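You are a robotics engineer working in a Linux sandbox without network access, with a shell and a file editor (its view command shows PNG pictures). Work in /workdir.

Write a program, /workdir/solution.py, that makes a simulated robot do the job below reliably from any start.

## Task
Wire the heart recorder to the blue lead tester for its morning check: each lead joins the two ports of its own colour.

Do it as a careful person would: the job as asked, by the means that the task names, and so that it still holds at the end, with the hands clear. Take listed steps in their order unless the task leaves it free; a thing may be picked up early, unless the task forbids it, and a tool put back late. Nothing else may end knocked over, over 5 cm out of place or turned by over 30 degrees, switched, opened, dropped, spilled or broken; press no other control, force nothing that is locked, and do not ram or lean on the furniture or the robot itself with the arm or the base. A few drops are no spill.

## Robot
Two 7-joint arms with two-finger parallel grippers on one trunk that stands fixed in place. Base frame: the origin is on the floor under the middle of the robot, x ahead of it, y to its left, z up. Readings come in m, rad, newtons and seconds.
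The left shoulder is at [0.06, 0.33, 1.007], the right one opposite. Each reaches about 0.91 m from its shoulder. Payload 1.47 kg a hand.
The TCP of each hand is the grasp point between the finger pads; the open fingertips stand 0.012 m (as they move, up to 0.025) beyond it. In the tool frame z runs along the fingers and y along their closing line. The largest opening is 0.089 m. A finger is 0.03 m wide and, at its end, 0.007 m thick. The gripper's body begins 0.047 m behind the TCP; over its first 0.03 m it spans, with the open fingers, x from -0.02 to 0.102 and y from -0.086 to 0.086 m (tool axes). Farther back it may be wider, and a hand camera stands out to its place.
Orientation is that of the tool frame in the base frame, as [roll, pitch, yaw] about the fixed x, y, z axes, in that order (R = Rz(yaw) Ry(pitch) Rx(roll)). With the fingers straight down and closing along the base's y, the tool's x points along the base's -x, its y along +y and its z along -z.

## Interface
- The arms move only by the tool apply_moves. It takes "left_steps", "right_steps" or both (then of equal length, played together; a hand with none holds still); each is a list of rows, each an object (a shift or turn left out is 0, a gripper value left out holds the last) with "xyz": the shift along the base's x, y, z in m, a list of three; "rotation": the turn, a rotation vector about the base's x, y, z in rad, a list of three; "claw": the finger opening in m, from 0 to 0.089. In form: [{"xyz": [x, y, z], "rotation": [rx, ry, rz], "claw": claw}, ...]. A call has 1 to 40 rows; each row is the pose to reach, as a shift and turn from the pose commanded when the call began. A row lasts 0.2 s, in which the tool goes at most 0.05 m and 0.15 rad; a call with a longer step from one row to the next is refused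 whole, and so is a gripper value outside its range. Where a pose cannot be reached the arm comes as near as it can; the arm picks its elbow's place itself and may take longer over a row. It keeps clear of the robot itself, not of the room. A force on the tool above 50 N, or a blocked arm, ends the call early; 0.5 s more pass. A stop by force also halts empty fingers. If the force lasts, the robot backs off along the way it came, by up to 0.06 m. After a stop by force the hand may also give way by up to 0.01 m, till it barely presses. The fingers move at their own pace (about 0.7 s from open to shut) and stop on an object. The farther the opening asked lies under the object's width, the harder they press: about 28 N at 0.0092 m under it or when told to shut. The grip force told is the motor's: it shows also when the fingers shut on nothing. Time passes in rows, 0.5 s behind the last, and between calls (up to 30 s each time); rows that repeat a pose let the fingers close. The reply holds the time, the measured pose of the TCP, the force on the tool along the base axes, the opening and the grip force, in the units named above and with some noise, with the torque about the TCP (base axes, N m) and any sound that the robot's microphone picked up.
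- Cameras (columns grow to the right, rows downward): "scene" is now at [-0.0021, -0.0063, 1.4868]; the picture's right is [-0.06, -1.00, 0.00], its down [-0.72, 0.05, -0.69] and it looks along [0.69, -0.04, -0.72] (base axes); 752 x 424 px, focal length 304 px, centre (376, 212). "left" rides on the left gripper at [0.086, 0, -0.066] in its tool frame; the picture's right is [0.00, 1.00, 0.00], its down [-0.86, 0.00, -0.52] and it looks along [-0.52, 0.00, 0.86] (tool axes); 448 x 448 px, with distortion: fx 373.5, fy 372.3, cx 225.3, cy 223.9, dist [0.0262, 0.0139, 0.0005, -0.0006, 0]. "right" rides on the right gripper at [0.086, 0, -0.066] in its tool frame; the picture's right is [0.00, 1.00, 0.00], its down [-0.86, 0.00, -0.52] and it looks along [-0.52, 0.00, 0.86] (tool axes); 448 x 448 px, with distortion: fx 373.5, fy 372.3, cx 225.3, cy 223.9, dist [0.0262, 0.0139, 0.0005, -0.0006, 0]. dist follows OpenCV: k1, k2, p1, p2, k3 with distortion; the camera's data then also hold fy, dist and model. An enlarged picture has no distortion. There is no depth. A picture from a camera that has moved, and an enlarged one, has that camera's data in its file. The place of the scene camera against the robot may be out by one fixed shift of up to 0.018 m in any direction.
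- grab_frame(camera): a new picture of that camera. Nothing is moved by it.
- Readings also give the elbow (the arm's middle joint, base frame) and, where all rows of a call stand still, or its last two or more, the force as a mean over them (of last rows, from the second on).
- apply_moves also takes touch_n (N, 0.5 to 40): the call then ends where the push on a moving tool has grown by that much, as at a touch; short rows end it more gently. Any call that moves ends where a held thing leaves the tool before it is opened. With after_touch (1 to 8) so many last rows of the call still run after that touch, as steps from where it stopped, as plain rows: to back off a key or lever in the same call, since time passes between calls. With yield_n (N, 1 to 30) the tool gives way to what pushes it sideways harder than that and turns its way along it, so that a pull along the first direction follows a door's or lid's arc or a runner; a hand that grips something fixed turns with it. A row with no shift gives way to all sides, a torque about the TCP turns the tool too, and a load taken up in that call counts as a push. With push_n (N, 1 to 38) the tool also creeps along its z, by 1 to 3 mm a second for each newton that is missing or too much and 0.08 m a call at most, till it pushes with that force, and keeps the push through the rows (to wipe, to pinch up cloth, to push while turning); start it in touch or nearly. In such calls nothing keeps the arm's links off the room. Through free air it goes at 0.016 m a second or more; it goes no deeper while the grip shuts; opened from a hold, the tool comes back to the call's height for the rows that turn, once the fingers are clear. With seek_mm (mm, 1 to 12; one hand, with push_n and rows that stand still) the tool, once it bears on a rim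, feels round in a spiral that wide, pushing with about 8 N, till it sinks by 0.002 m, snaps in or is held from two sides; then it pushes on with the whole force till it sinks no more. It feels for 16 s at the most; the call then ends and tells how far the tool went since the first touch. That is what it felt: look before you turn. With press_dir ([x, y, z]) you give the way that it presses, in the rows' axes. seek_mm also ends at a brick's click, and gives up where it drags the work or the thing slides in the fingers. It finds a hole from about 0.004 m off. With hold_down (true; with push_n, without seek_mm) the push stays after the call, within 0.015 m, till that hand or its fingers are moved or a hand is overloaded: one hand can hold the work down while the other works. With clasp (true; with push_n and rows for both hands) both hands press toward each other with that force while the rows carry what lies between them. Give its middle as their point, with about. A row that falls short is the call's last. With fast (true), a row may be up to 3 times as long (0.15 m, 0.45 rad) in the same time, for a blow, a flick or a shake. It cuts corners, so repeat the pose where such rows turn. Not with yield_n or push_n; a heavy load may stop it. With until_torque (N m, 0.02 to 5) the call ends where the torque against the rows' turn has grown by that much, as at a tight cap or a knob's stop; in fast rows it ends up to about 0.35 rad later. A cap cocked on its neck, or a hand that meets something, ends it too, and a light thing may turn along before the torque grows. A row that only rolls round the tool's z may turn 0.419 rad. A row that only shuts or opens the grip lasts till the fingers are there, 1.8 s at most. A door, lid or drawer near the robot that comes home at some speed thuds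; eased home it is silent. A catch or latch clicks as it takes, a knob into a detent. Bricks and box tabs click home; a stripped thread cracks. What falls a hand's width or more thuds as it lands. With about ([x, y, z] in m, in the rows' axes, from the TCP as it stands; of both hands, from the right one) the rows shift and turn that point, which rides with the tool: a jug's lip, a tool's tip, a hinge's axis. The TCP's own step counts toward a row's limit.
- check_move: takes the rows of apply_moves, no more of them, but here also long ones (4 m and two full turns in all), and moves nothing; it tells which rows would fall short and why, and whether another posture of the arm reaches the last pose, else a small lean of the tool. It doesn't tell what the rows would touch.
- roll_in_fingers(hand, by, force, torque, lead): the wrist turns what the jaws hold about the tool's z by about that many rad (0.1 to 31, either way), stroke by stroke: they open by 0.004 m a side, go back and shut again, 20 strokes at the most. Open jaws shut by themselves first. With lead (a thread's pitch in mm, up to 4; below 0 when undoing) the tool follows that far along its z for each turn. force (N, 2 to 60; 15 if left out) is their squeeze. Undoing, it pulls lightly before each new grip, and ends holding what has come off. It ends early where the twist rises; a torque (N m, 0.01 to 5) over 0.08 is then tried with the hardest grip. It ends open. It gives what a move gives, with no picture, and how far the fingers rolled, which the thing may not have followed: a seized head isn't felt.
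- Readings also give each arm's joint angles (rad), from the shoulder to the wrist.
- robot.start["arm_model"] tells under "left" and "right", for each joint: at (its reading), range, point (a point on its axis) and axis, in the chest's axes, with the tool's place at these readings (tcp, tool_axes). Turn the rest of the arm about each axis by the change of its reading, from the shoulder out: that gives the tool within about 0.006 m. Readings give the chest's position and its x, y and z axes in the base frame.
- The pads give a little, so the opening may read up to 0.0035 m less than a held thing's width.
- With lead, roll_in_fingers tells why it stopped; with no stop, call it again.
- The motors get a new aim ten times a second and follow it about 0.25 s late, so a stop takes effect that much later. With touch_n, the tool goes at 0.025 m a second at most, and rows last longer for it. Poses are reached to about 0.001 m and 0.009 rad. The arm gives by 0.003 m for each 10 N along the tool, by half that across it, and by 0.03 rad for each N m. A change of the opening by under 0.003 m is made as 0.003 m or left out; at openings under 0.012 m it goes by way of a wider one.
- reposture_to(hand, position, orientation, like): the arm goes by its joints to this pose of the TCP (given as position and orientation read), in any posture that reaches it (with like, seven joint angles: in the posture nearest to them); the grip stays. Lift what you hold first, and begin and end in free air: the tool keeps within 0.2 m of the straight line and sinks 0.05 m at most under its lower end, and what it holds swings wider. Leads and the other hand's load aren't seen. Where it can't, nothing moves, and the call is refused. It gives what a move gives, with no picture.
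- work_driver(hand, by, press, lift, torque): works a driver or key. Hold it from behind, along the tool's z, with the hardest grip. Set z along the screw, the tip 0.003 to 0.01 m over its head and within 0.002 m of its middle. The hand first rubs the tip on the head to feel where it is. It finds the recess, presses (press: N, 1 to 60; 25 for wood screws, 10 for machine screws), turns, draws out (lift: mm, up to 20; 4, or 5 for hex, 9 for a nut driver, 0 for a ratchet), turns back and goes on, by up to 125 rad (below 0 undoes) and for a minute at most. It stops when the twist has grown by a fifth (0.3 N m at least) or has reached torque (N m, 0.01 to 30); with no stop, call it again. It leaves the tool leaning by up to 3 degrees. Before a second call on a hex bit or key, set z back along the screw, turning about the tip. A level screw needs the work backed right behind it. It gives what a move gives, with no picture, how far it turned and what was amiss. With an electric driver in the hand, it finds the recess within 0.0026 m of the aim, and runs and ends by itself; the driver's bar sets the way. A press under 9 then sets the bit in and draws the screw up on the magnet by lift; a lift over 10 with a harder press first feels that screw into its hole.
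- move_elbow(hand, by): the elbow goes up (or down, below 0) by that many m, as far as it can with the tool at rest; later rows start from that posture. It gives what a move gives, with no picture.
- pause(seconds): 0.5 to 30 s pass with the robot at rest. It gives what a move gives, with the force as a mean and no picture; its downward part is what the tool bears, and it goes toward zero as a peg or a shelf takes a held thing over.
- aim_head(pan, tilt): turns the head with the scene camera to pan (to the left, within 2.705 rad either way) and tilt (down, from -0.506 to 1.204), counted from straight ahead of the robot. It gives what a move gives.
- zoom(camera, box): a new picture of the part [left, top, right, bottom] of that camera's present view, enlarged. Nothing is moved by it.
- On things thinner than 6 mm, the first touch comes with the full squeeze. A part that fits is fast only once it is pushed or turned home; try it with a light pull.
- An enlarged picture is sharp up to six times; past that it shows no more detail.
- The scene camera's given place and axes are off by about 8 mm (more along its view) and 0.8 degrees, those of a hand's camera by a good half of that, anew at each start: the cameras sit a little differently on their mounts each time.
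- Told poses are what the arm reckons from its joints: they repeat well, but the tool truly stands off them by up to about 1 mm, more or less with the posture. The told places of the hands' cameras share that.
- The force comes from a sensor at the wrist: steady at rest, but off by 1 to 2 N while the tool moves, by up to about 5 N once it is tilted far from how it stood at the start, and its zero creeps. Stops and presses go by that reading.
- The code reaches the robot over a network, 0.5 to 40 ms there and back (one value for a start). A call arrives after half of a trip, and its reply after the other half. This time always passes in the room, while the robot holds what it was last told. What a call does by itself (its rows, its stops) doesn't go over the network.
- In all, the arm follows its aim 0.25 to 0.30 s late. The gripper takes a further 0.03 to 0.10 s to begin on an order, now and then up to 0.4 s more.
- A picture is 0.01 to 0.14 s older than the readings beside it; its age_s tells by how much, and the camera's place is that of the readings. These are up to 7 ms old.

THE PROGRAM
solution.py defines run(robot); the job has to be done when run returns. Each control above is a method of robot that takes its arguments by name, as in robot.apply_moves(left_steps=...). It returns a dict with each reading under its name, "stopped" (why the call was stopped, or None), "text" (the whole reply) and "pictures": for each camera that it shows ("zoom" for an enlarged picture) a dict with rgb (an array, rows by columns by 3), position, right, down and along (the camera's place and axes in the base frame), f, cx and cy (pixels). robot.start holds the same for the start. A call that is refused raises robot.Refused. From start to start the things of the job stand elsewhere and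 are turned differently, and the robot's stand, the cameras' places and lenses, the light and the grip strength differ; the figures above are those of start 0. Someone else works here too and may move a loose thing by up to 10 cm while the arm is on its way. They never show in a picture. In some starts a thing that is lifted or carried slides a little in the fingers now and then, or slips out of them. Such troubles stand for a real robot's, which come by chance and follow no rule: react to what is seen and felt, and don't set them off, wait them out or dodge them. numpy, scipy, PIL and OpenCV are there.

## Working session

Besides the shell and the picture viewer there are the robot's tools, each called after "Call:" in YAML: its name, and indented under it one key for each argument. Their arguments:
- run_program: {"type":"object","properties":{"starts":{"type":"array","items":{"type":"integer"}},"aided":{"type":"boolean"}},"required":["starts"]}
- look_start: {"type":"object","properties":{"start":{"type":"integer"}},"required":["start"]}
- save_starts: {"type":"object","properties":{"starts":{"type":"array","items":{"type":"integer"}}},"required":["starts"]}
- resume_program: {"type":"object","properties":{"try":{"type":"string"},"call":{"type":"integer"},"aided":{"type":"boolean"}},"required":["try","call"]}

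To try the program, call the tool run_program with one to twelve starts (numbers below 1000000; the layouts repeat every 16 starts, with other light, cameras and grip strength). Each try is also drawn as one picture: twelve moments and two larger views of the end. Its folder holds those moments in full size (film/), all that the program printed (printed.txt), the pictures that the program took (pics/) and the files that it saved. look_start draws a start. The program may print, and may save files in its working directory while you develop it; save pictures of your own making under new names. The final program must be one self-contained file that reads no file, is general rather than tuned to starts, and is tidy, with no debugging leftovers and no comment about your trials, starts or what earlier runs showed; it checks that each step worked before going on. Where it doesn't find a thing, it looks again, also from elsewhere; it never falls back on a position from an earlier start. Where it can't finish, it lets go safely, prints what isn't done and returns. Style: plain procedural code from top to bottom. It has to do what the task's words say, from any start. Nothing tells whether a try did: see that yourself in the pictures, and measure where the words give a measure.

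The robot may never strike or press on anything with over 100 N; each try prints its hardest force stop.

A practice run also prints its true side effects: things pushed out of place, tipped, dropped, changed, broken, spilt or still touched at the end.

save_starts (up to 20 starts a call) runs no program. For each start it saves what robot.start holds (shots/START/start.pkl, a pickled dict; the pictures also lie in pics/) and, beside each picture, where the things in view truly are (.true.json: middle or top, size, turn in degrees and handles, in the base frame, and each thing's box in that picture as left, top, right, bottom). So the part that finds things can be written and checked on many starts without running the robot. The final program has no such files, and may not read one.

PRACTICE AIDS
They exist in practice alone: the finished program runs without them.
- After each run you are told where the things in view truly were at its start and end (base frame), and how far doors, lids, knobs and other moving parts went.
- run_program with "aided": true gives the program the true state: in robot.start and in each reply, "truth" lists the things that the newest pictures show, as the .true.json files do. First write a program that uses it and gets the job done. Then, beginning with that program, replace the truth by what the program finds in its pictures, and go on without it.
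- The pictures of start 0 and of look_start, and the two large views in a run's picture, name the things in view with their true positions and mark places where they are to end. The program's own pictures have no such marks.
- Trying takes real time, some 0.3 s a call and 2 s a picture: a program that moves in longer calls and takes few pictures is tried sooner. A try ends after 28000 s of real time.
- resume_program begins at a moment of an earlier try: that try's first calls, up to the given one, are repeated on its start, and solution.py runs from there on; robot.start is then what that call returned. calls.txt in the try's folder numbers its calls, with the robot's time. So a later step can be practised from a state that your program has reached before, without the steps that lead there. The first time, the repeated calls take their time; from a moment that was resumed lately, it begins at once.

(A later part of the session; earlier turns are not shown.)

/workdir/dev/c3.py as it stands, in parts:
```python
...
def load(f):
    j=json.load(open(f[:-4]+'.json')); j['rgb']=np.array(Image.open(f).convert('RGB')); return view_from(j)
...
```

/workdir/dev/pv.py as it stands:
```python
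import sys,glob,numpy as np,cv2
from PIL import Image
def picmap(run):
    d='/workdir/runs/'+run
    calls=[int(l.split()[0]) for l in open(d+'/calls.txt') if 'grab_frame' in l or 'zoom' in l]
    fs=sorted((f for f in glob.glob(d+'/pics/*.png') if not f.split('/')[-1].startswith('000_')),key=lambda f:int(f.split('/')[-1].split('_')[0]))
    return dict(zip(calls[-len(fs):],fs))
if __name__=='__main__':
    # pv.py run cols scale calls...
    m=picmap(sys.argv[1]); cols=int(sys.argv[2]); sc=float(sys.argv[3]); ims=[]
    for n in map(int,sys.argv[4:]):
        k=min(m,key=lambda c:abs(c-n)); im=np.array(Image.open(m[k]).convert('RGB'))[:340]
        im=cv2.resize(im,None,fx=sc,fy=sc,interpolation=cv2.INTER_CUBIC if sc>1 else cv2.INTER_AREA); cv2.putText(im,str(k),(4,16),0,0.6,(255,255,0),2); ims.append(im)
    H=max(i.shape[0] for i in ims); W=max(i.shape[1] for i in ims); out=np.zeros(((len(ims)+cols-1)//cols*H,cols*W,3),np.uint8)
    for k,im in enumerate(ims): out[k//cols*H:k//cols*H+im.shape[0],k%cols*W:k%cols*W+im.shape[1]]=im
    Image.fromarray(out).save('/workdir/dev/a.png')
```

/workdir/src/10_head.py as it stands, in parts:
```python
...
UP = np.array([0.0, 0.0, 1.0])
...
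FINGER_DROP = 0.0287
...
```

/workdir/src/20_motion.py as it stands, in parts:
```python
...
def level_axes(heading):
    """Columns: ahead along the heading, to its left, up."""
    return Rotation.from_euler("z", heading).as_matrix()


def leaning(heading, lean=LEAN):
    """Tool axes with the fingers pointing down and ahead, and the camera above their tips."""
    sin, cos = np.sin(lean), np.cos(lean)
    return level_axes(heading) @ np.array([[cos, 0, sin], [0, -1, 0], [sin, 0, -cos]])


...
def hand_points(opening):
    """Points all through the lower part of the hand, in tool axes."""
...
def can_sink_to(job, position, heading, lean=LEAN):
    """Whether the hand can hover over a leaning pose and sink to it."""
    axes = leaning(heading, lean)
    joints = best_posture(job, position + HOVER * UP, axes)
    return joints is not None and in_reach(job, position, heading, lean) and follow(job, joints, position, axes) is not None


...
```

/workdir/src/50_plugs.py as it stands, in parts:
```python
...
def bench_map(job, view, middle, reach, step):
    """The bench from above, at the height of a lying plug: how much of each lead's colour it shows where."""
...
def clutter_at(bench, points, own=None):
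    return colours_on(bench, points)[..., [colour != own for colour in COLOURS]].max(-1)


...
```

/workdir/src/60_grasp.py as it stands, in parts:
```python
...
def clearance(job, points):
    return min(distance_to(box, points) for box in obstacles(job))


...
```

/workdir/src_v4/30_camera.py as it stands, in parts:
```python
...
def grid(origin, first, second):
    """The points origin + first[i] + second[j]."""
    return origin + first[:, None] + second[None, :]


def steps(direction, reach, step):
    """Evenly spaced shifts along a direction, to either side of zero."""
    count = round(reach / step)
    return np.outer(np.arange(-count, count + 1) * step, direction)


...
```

View /workdir/dev/a.png

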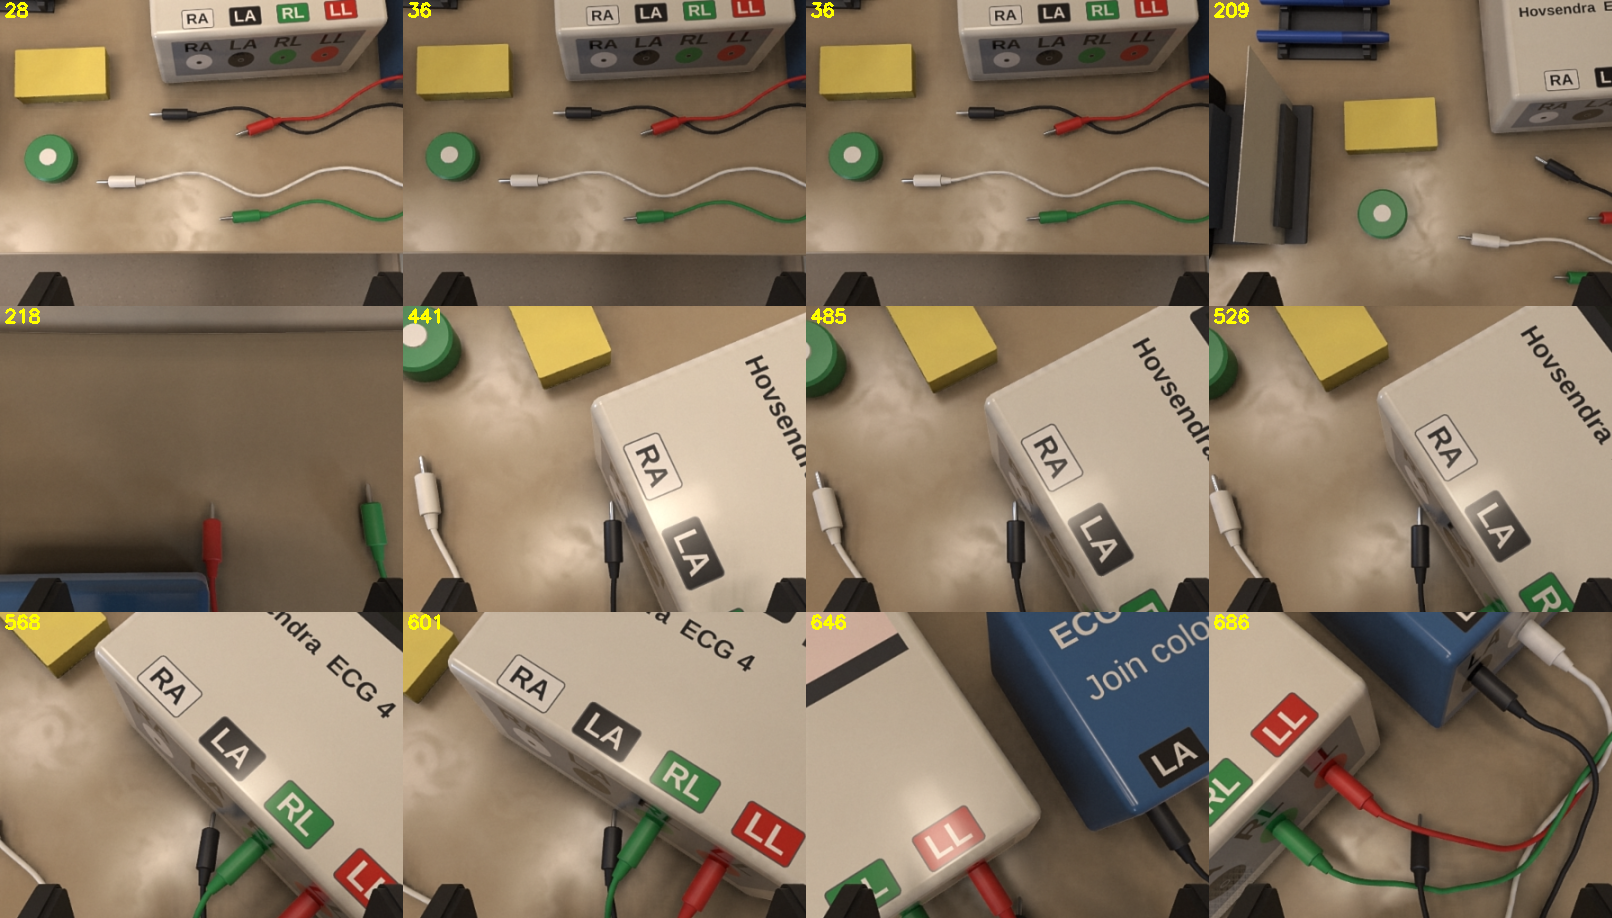

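```bash
cd /workdir && awk '/see_to_plug #(830|876|907|936|966|997|1027) /{p=1} /^< see_to_plug/{p=0} p' runs/035_start41/log.txt | cut -c1-260
```

```text
> see_to_plug #830 t=1576.5
  > look_closely {colour:red, middle:[0.7256, -0.5359, 0.746], heading:-0.9919, score:0.5207, radius:0.0060} #830 t=1576.5
    pic 833
  < look_closely {colour:red, middle:[0.7249, -0.5366, 0.746], heading:-0.9956, score:0.7421, radius:0.0060}
  > take_hold {position:[0.6417, -0.3888, 0.7687], heading:-0.7380, lean:0.6981, opening:0.0110, pinch:[0.6451, -0.3918, 0.74], radius:0.0020, backwards:False, clutter:4.0365, cost:43.2691} #833 t=1583.9
    = touch_down 0.7463 d=0.0064
  < take_hold None
    hang 0.0230 gap 0.0
    joints [0.84, 0.8, -0.87, 2.2, -0.05, -0.06, 1.07]
  > let_go #840 t=1598.0
    rise F0 [0.4, -0.1, -0.9] |  ho0.280 dj0.03 F[-0.1, 0.0, -0.6] |  ho0.260 dj0.02 F[0.6, 0.5, -0.7]
  < let_go None
> see_to_plug #876 t=1654.2
  > look_closely {colour:red, middle:[0.7279, -0.537, 0.746], heading:-0.9513, score:0.5359, radius:0.0060} #876 t=1654.2
    pic 880
  < look_closely {colour:red, middle:[0.7263, -0.5387, 0.746], heading:-0.9550, score:0.7592, radius:0.0060}
  > take_hold {position:[0.6458, -0.3903, 0.7687], heading:-0.6999, lean:0.6981, opening:0.0110, pinch:[0.6492, -0.3933, 0.74], radius:0.0020, backwards:False, clutter:4.7659, cost:60.3262} #880 t=1660.2
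    = touch_down 0.7415 d=0.0016
  < take_hold loose
    hang 0.0237 gap 0.0032
    joints [0.8, 0.8, -0.83, 2.2, -0.03, -0.1, 0.99]
  > lay_down #887 t=1678.4
    > carry [0.6043, -0.2849, 0.7687] -1.5667 #887 t=1678.4
      !! HAUL stopped [0.6043, -0.2849, 0.84] -1.5667 F0 [0.1, -0.8, -1.5] | STOP ho0.313 dj0.58 F[0.7, -2.0, -1.9]
    < carry False
    > put_down #891 t=1685.5
      = touch_down 0.7423 d=0.0023
      > let_go #894 t=1692.4
        rise F0 [0.1, -0.7, -1.0] |  ho0.311 dj0.21 F[0.1, -0.3, -0.8] |  ho0.268 dj0.01 F[0.3, -0.3, -0.9]
      < let_go None
    < put_down None
  < lay_down None
> see_to_plug #907 t=1712.1
  > look_closely {colour:red, middle:[0.7232, -0.5345, 0.746], heading:-0.9801, score:0.5437, radius:0.0060} #907 t=1712.1
    pic 911
  < look_closely {colour:red, middle:[0.7223, -0.5356, 0.746], heading:-0.9782, score:0.8394, radius:0.0060}
  > take_hold {position:[0.6471, -0.3885, 0.7654], heading:-0.1243, lean:1.0472, opening:0.0149, pinch:[0.661, -0.3902, 0.74], radius:0.0020, backwards:False, clutter:6.3032, cost:49.7053} #911 t=1718.1
    rise F0 [0.2, -0.1, -0.6] |  ho0.203 dj0.02 F[-0.1, -0.1, -0.7]
    !! high hop 3 True [0.6471, -0.3885, 0.8704]
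    = touch_down 0.7433 d=0.0034
  < take_hold loose
    hang 0.0196 gap 0.0012
    joints [0.16, 0.85, -0.28, 2.29, -0.02, -1.02, 0.23]
  > lay_down #920 t=1738.3
    > carry [0.6044, -0.2949, 0.7687] -1.5667 #920 t=1738.3
    < carry False
    > put_down #922 t=1741.5
      > let_go #922 t=1741.5
        rise F0 [0.1, 0.0, -0.9] |  ho0.123 dj0.18 F[0.5, 0.3, -0.5] |  ho0.118 dj0.75 F[0.6, -0.7, -0.8]
      < let_go None
    < put_down None
  < lay_down None
> see_to_plug #936 t=1763.1
  > look_closely {colour:red, middle:[0.7243, -0.5371, 0.746], heading:-0.8876, score:0.5631, radius:0.0060} #936 t=1763.1
    pic 940
  < look_closely {colour:red, middle:[0.7232, -0.5385, 0.746], heading:-0.8955, score:0.7697, radius:0.0060}
  > take_hold {position:[0.6456, -0.3928, 0.7654], heading:-0.2178, lean:1.0472, opening:0.0149, pinch:[0.6594, -0.3959, 0.74], radius:0.0020, backwards:False, clutter:5.8874, cost:79.2640} #940 t=1769.2
    rise F0 [0.0, -0.6, -1.0] |  ho0.197 dj0.01 F[0.2, -0.7, -0.8]
    !! high hop 3 True [0.6456, -0.3928, 0.8704]
    = touch_down 0.7408 d=0.0008
  < take_hold loose
    hang 0.0204 gap 0.0024
    joints [0.29, 0.87, -0.35, 2.29, 0.11, -0.99, 0.32]
  > lay_down #949 t=1789.2
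    > carry [0.6044, -0.2949, 0.7687] -1.5667 #949 t=1789.2
    < carry False
    > put_down #951 t=1792.4
      = touch_down None
      > let_go #954 t=1796.8
        rise F0 [0.4, -0.3, -1.0] |  ho0.150 dj0.07 F[0.1, -0.3, -0.7] |  ho0.151 dj0.03 F[-0.3, -0.5, -0.8]
      < let_go None
    < put_down None
  < lay_down None
> see_to_plug #966 t=1816.9
  > look_closely {colour:red, middle:[0.7215, -0.5336, 0.746], heading:-1.0684, score:0.5558, radius:0.0060} #966 t=1816.9
    pic 970
  < look_closely {colour:red, middle:[0.7204, -0.5349, 0.746], heading:-1.0793, score:0.7887, radius:0.0060}
  > take_hold {position:[0.6462, -0.3794, 0.7654], heading:-0.4456, lean:1.0472, opening:0.0110, pinch:[0.6589, -0.3855, 0.74], radius:0.0020, backwards:False, clutter:1.1338, cost:72.5259} #970 t=1823.2
    rise F0 [-0.2, -0.2, -0.9] |  ho0.204 dj0.02 F[0.0, 0.0, -1.1]
    !! high hop 3 True [0.6462, -0.3794, 0.8704]
    = touch_down 0.7433 d=0.0033
  < take_hold loose
    hang 0.0197 gap 0.0024
    joints [0.73, 0.98, -0.63, 2.27, 0.44, -0.75, 0.54]
  > lay_down #979 t=1843.0
    > carry [0.6044, -0.2949, 0.7687] -1.5667 #979 t=1843.0
    < carry False
    > put_down #981 t=1846.0
      = touch_down None
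      > let_go #984 t=1850.4
        rise F0 [0.3, 0.2, -1.4] |  ho0.239 dj0.38 F[0.1, -0.4, -1.2] |  ho0.222 dj0.04 F[0.2, -0.4, -1.3]
      < let_go None
    < put_down None
  < lay_down None
> see_to_plug #997 t=1870.2
  > look_closely {colour:red, middle:[0.7225, -0.5395, 0.746], heading:-0.8686, score:0.6263, radius:0.0060} #997 t=1870.2
    pic 1001
  < look_closely {colour:red, middle:[0.7209, -0.5406, 0.746], heading:-0.8759, score:0.8365, radius:0.0060}
  > take_hold {position:[0.6469, -0.3943, 0.7687], heading:-0.8476, lean:0.6981, opening:0.0122, pinch:[0.6499, -0.3977, 0.74], radius:0.0020, backwards:False, clutter:2.0268, cost:87.6094} #1001 t=1876.4
    = touch_down 0.7402 d=0.0002
  < take_hold loose
    hang 0.0240 gap 0.0032
    joints [0.85, 0.84, -0.89, 2.14, -0.11, 0.04, 1.23]
  > lay_down #1008 t=1894.8
    > carry [0.6044, -0.2949, 0.7687] -1.5667 #1008 t=1894.8
      !! HAUL stopped [0.6044, -0.2949, 0.825] -1.5667 F0 [0.6, -1.3, -2.0] | STOP ho0.306 dj0.50 F[1.1, -2.5, -2.1]
    < carry False
    > put_down #1012 t=1901.2
      = touch_down 0.7455 d=0.0056
      > let_go #1015 t=1906.8
        rise F0 [-0.3, 0.2, -1.3] |  ho0.300 dj0.10 F[0.4, 0.0, -1.3] |  ho0.279 dj0.07 F[0.4, -0.3, -1.0]
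      < let_go None
    < put_down None
  < lay_down None
> see_to_plug #1027 t=1925.2
  > look_closely {colour:red, middle:[0.7049, -0.5316, 0.746], heading:-0.9134, score:0.4915, radius:0.0060} #1027 t=1925.2
    pic 1031
  < look_closely {colour:red, middle:[0.7038, -0.5325, 0.746], heading:-0.9172, score:0.7123, radius:0.0060}
  > take_hold {position:[0.653, -0.4534, 0.7687], heading:-0.8518, lean:0.6981, opening:0.0167, pinch:[0.656, -0.4567, 0.74], radius:0.0020, backwards:False, clutter:0.0136, cost:29.9834} #1031 t=1931.5
    = touch_down 0.7406 d=0.0006
  < take_hold loose
    hang 0.0234 gap 0.0027
    joints [0.68, 0.84, -0.83, 2.11, -0.05, -0.02, 1.07]
  > lay_down #1038 t=1945.2
    > carry [0.6025, -0.4337, 0.7687] -1.1303 #1038 t=1945.2
    < carry False
    > put_down #1040 t=1948.3
      = touch_down 0.7474 d=0.0074
      > let_go #1043 t=1952.2
        rise F0 [0.2, -0.1, -1.3] |  ho0.262 dj0.05 F[-0.2, 0.0, -0.8] |  ho0.249 dj0.03 F[0.3, -0.2, -1.3]
      < let_go None
    < put_down None
  < lay_down None
```

```bash
cd /workdir && python3 dev/pv.py 035_start41 4 0.9 825 827 830 833 880 904 911 940 970 1001 1031 1058
```

```text
(no output)
```

View /workdir/dev/a.png

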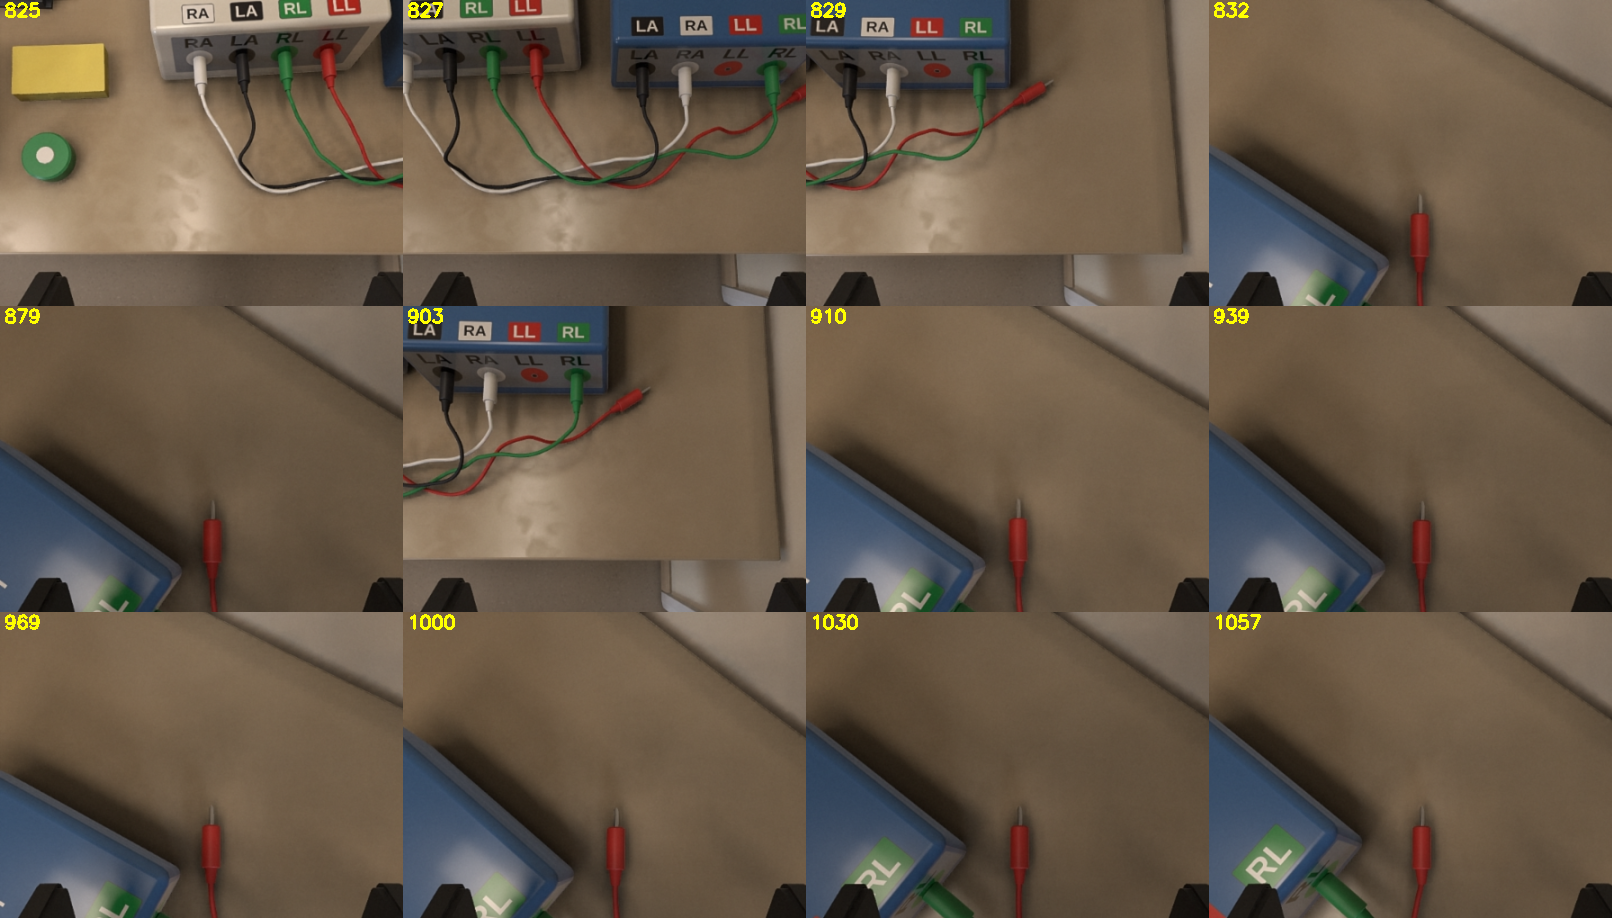

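```bash
cd /workdir && cat dev/lab.py | head -40; cat dev/c3.py | head -20; cat dev/e5.py; awk '/survey #19[0-9]|survey #20[0-9]/{p=1} /see_to_plug #240/{p=0} p' runs/035_start41/log.txt | cut -c1-600
```

```text
import sys,pickle,glob,time,types,numpy as np,cv2
exec(''.join(open(f).read() for f in sorted(glob.glob('/workdir/src/[1-8]*.py'))),globals())
from PIL import Image
np.set_printoptions(precision=4,suppress=True,linewidth=220)
def save(name,im): Image.fromarray(np.clip(np.nan_to_num(im),0,255).astype(np.uint8)).save('/workdir/dev/'+name)
def logs(pat='01[23]_start*'):
    for d in sorted(glob.glob('/workdir/runs/'+pat)):
        yield d.split('/')[-1],pickle.load(open(d+'/log.pkl','rb'))
def true_panels(L):
    T={}
    for e in L:
        for t in e['truth'] or []:
            if t['name'] in('heart recorder','lead tester'):
                yaw=np.radians((t['yaw']+45)%90-45); f=np.array(t['centre'])-level_axes(yaw)[:,0]*(0.12 if 'rec' in t['name'] else 0.07); f[2]=0.782
                T[t['name']]=(f,yaw)
    return [T['heart recorder'],T['lead tester']]
from lab import *
import json,re
from pv import picmap
def load(f):
    j=json.load(open(f[:-4]+'.json')); j['rgb']=np.array(Image.open(f).convert('RGB')); return view_from(j)
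def plug_score(job,views,panel,colour):
    ahead,left,_=level_axes(panel['heading']).T
    outline=[(side*PLUG_RADIUS*left-back*ahead,side*left) for side in(-1,1) for back in(0.012,0.017,0.022,0.027)]
    centres=grid(port_place(panel,colour),steps(ahead,0.002,0.002),steps(left,0.004,0.001))
    return max(outline_scores(job,view,centres,outline,0.002)[...,COLOURS.index(colour)].max() for view in views)
def find_edge(job,views):
    middle=np.mean([p['middle'] for p in job['panels']],axis=0)*[1,1,0]+[-0.2,0,job['bench']]
    points=grid(middle,steps([1,0,0],0.1,0.002),steps([0,1,0],0.2,0.004))
    rows=np.nanmedian(np.hstack([colours_at(job,v,points) for v in views]),axis=1)
    ch=np.nan_to_num(np.linalg.norm(rows[4:]-rows[:-4],axis=1))
    return points[2+ch.argmax(),0,0],np.sort(ch)[::-1][[0,6]]
if __name__=='__main__':
 for run,last in(('025_start2',385),('025_start3',999),('025_start5',440),('025_start8',1600),('015_start0',999),('015_start1',999)):
    d='/workdir/runs/'+run; job=pickle.load(open(d+'/job.pkl','rb')); m=picmap(run); L=open(d+'/log.txt').read().split('\n')
    st=[l for l in L if l.startswith('  state')][1]; P=re.findall(r'middle:(\[[^\]]*\]), heading:([-\d.]+)',st)
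from lab import *
from c3 import load
from pv import picmap
import re
START=pickle.load(open('/workdir/shots/0/start.pkl','rb'))
def cases(run):
    d='/workdir/runs/'+run; job=pickle.load(open(d+'/job.pkl','rb')); m=picmap(run); L=open(d+'/log.txt').read().split('\n')
    for p in job['panels']: p['plugged']={}
    job.update(robot=types.SimpleNamespace(start=START),reply=START,tried=[],goes=[],device=None,hang=0.023,plugs=[])
    for i,l in enumerate(L):
        r=re.search(r'< look_closely \{colour:(\w+), middle:(\[[^\]]*\]), heading:([-\d.]+)',l)
        if r and 'pic' in L[i-1]:
            k=int(L[i-1].split()[-1]); 
            if k not in m: continue
            surv=[int(x.split()[-1]) for x in L[:i] if re.match(r'  pic \d+',x)][-3:]
            yield job,k,m,surv,{'colour':r[1],'middle':np.array(eval(r[2])),'heading':float(r[3]),'radius':PLUG_RADIUS,'span':0,'score':0.7}
if __name__=='__main__':
    ims=[]
    for run in sys.argv[1].split(','):
      for job,k,m,surv,plug in cases(run):
        if len(sys.argv)>2 and k not in map(int,sys.argv[2:]): continue
        v=load(m[k]); b=bench_map(job,v,plug['middle'],(0.09,0.09),0.001); out=[]
        B=[bench_map(job,w,w['position']+[0.08,0,0],(0.16,0.24),0.0015) for w in (load(m[s]) for s in surv)]
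        tr=[trace_cable(x,plug) for x in [b]+B]; st=[stretches_behind(job,x,plug) for x in [b]+B]
        print(run,k,plug['colour'],[round(max(t,default=0),3) for t in tr],[len(s) for s in st])
        i=1+int(np.argmax([len(t) for t in tr[1:]])); w=B[i-1]['view']; im=np.ascontiguousarray((np.exp(w['log'])-6).astype(np.uint8))
        for p,h in tr[i].values(): cv2.circle(im,tuple(project(job['mount'],w,p).round().astype(int).tolist()),1,(255,255,0),-1)
        for s in st[i]: cv2.circle(im,tuple(project(job['mount'],w,s['middle']).round().astype(int).tolist()),4,(0,255,255),1)
        c=project(job['mount'],w,np.mean([plug['middle']]+[p for p,h in tr[i].values()],0)).astype(int); x0=np.clip(c[0]-110,0,228); y0=np.clip(c[1]-90,0,268); im=im[y0:y0+180,x0:x0+220].copy(); cv2.putText(im,str(k),(2,14),0,0.5,(255,255,0),1); ims.append(im)
    ims=ims[:30]; ims+= [ims[0]*0]*(-len(ims)%6); save('a.png',np.vstack([np.hstack(ims[i:i+6]) for i in range(0,len(ims),6)]))
> survey #192 t=351.0
  rise F0 [0.2, 0.7, -0.5]
  !! high hop 2 True [0.5274, -0.324, 0.99]
  pic 196
  pic 198
  pic 201
< survey 3
= loose_plugs [{colour:green, middle:[0.6192, -0.5429, 0.746], heading:-1.4878, score:0.8159, radius:0.0060}, {colour:black, middle:[0.6984, -0.1517, 0.746], heading:1.0343, score:0.7133, radius:0.0060}, {colour:green, middle:[0.5868, -0.1677, 0.746], heading:1.5514, score:0.6520, radius:0.0060}, {colour:white, middle:[0.6241, -0.0726, 0.746], heading:1.4405, score:0.6289, radius:0.0060}, {colour:red, middle:[0.6475, -0.206, 0.746], heading:1.5976, score:0.5835, radius:0.0060}]
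> survey #201 t=363.6
  pic 204
  pic 206
  pic 209
  pic 213
  pic 215
< survey 5
= loose_plugs [{colour:green, middle:[0.6192, -0.5429, 0.746], heading:-1.4878, score:0.8159, radius:0.0060}, {colour:black, middle:[0.698, -0.1536, 0.746], heading:1.0494, score:0.7897, radius:0.0060}, {colour:white, middle:[0.6244, -0.0716, 0.746], heading:1.4375, score:0.6957, radius:0.0060}, {colour:red, middle:[0.6473, -0.207, 0.746], heading:1.6152, score:0.6891, radius:0.0060}, {colour:green, middle:[0.5868, -0.1685, 0.746], heading:1.5602, score:0.6753, radius:0.0060}, {colour:red, middle:[0.7277, -0.5329, 0.746], heading:-1.6236, score:0.2613, radius:0.0060}]
= next_plug [{colour:red, middle:[0.7277, -0.5329, 0.746], heading:-1.6236, score:0.2613, radius:0.0060}, False]
> see_to_plug #215 t=385.2
  > look_closely {colour:red, middle:[0.7277, -0.5329, 0.746], heading:-1.6236, score:0.2613, radius:0.0060} #215 t=385.2
    pic 218
  < look_closely {colour:red, middle:[0.7261, -0.5334, 0.746], heading:-1.5754, score:0.7139, radius:0.0060}
< see_to_plug None
> survey #218 t=403.4
  pic 222
  pic 224
  pic 226
< survey 3
= loose_plugs [{colour:green, middle:[0.587, -0.1695, 0.746], heading:1.5572, score:0.7829, radius:0.0060}, {colour:green, middle:[0.6192, -0.5424, 0.746], heading:-1.4885, score:0.7625, radius:0.0060}, {colour:black, middle:[0.6986, -0.1511, 0.746], heading:1.0360, score:0.7251, radius:0.0060}, {colour:white, middle:[0.6241, -0.0726, 0.746], heading:1.4443, score:0.6344, radius:0.0060}, {colour:red, middle:[0.6476, -0.2078, 0.746], heading:1.6166, score:0.5821, radius:0.0060}]
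> survey #226 t=417.3
  pic 229
  pic 231
  pic 234
  pic 238
  pic 240
< survey 5
= loose_plugs [{colour:green, middle:[0.587, -0.1695, 0.746], heading:1.5572, score:0.7829, radius:0.0060}, {colour:green, middle:[0.6192, -0.5424, 0.746], heading:-1.4885, score:0.7625, radius:0.0060}, {colour:black, middle:[0.6986, -0.1511, 0.746], heading:1.0360, score:0.7251, radius:0.0060}, {colour:red, middle:[0.6473, -0.2072, 0.746], heading:1.6100, score:0.6892, radius:0.0060}, {colour:white, middle:[0.6241, -0.0726, 0.746], heading:1.4443, score:0.6344, radius:0.0060}]
= next_plug [{colour:green, middle:[0.6192, -0.5424, 0.746], heading:-1.4885, score:0.7625, radius:0.0060}, False]
```

```bash
cd /workdir && python3 dev/pv.py 035_start41 4 0.9 26 33 44 70 128 131 196 198 201 213 215 218; grep -n "pic" runs/035_start41/log.txt | head -30 | tr '\n' ' '
```

```text
2:  pic 5 3:  pic 7 4:  pic 9 5:  pic 12 8:  pic 16 15:  pic 23 16:  pic 25 17:  pic 28 25:  pic 36 26:  pic 38 27:  pic 40 33:    pic 43 34:    pic 45 35:    pic 47 36:    pic 49 56:  pic 70 57:  pic 72 58:  pic 74 64:    pic 77 76:      pic 93 78:      pic 96 102:  pic 128 103:  pic 130 104:  pic 133 110:    pic 136 111:    pic 138 112:    pic 140 113:    pic 142 125:      pic 160 127:      pic 163 
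```

View /workdir/dev/a.png

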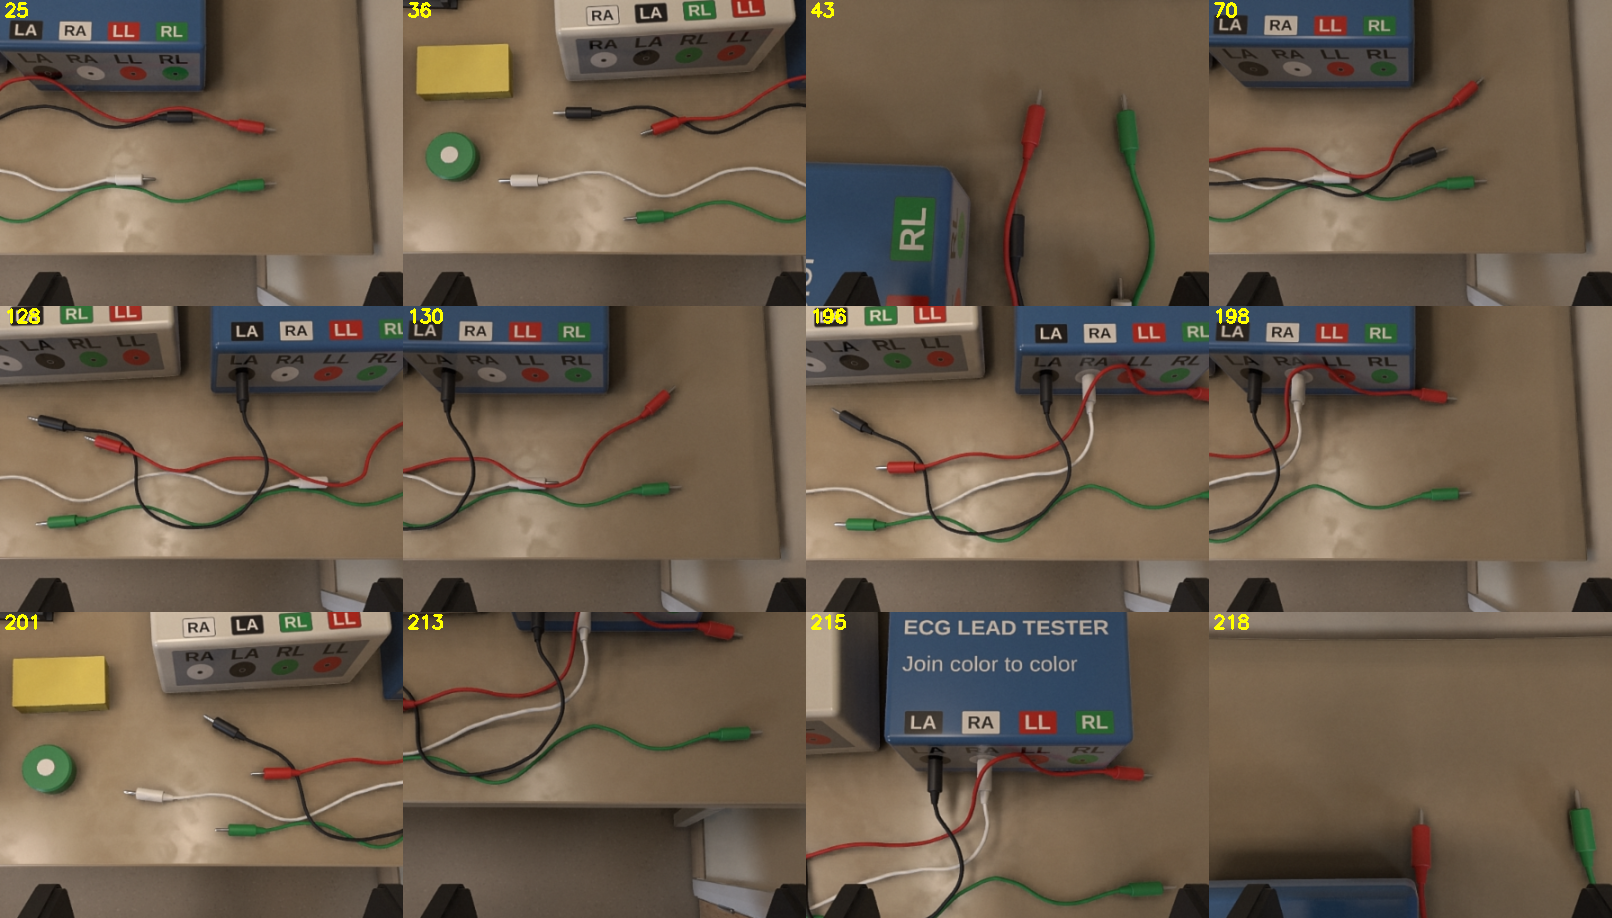

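```bash
cd /workdir && cp -r src src_v5 && cat > dev/f1.py <<'EOF'
from lab import *
from c3 import load
from pv import picmap
import re
START=pickle.load(open('/workdir/shots/0/start.pkl','rb'))
run='035_start52'; d='/workdir/runs/'+run; job=pickle.load(open(d+'/job.pkl','rb')); m=picmap(run); L=open(d+'/log.txt').read().split('\n')
st=[l for l in L if l.startswith('  state')][0]; P=re.findall(r'middle:(\[[^\]]*\]), heading:([-\d.]+)',st)
for p,(mi,h) in zip(job['panels'],P): p['middle']=np.array(eval(mi)); p['heading']=float(h); p['plugged']={}
job['mount']=np.array(eval(re.search(r'\[[^\]]*\]',st)[0]))/1000; job['bench']=0.7422
job.update(robot=types.SimpleNamespace(start=START),reply=START)
benches=[bench_map(job, v, v["position"] + [0.08, 0, 0], (0.16, 0.24), 0.0015) for v in (load(m[k]) for k in (18,20,23))]
spots = [(clutter_at(bench, grid(spot, steps([1, 0, 0], 0.012, 0.001), steps([0, 1, 0], 0.018, 0.001))).sum(), spot)
             for panel in job["panels"] for bench in benches
             for spot in grid(panel["middle"] - level_axes(panel["heading"])[:, 0] * 0.09, steps([1, 0, 0], 0.04, 0.01),
                              steps([0, 1, 0], 0.06, 0.01)).reshape(-1, 3)]
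for c,spot in sorted(spots,key=lambda e:e[0])[:6]:
    pl=np.r_[spot[:2], job["bench"] + FINGER_DROP]
    print(c,spot,can_sink_to(job,pl,0),[round(clearance(job,pl+h*UP+hand_points(0.012)@leaning(0).T),4) for h in (0,0.022,0.04)])
EOF
cd dev && python3 f1.py
```

```text
0.6152092 [ 0.7088 -0.1563  0.7842] True [np.float64(0.0), np.float64(0.0038), np.float64(0.0121)]
0.70988613 [ 0.6688 -0.1263  0.7842] True [np.float64(0.0056), np.float64(0.0056), np.float64(0.0056)]
0.7232106 [ 0.6988 -0.1563  0.7842] True [np.float64(0.0016), np.float64(0.006), np.float64(0.0184)]
0.7647749 [ 0.6988 -0.2163  0.7842] True [np.float64(0.0112), np.float64(0.0112), np.float64(0.0112)]
0.7770049 [0.5712 0.0547 0.7842] True [np.float64(0.0809), np.float64(0.0809), np.float64(0.0809)]
0.8021663 [ 0.6788 -0.1263  0.7842] True [np.float64(0.0042), np.float64(0.0042), np.float64(0.0049)]
```

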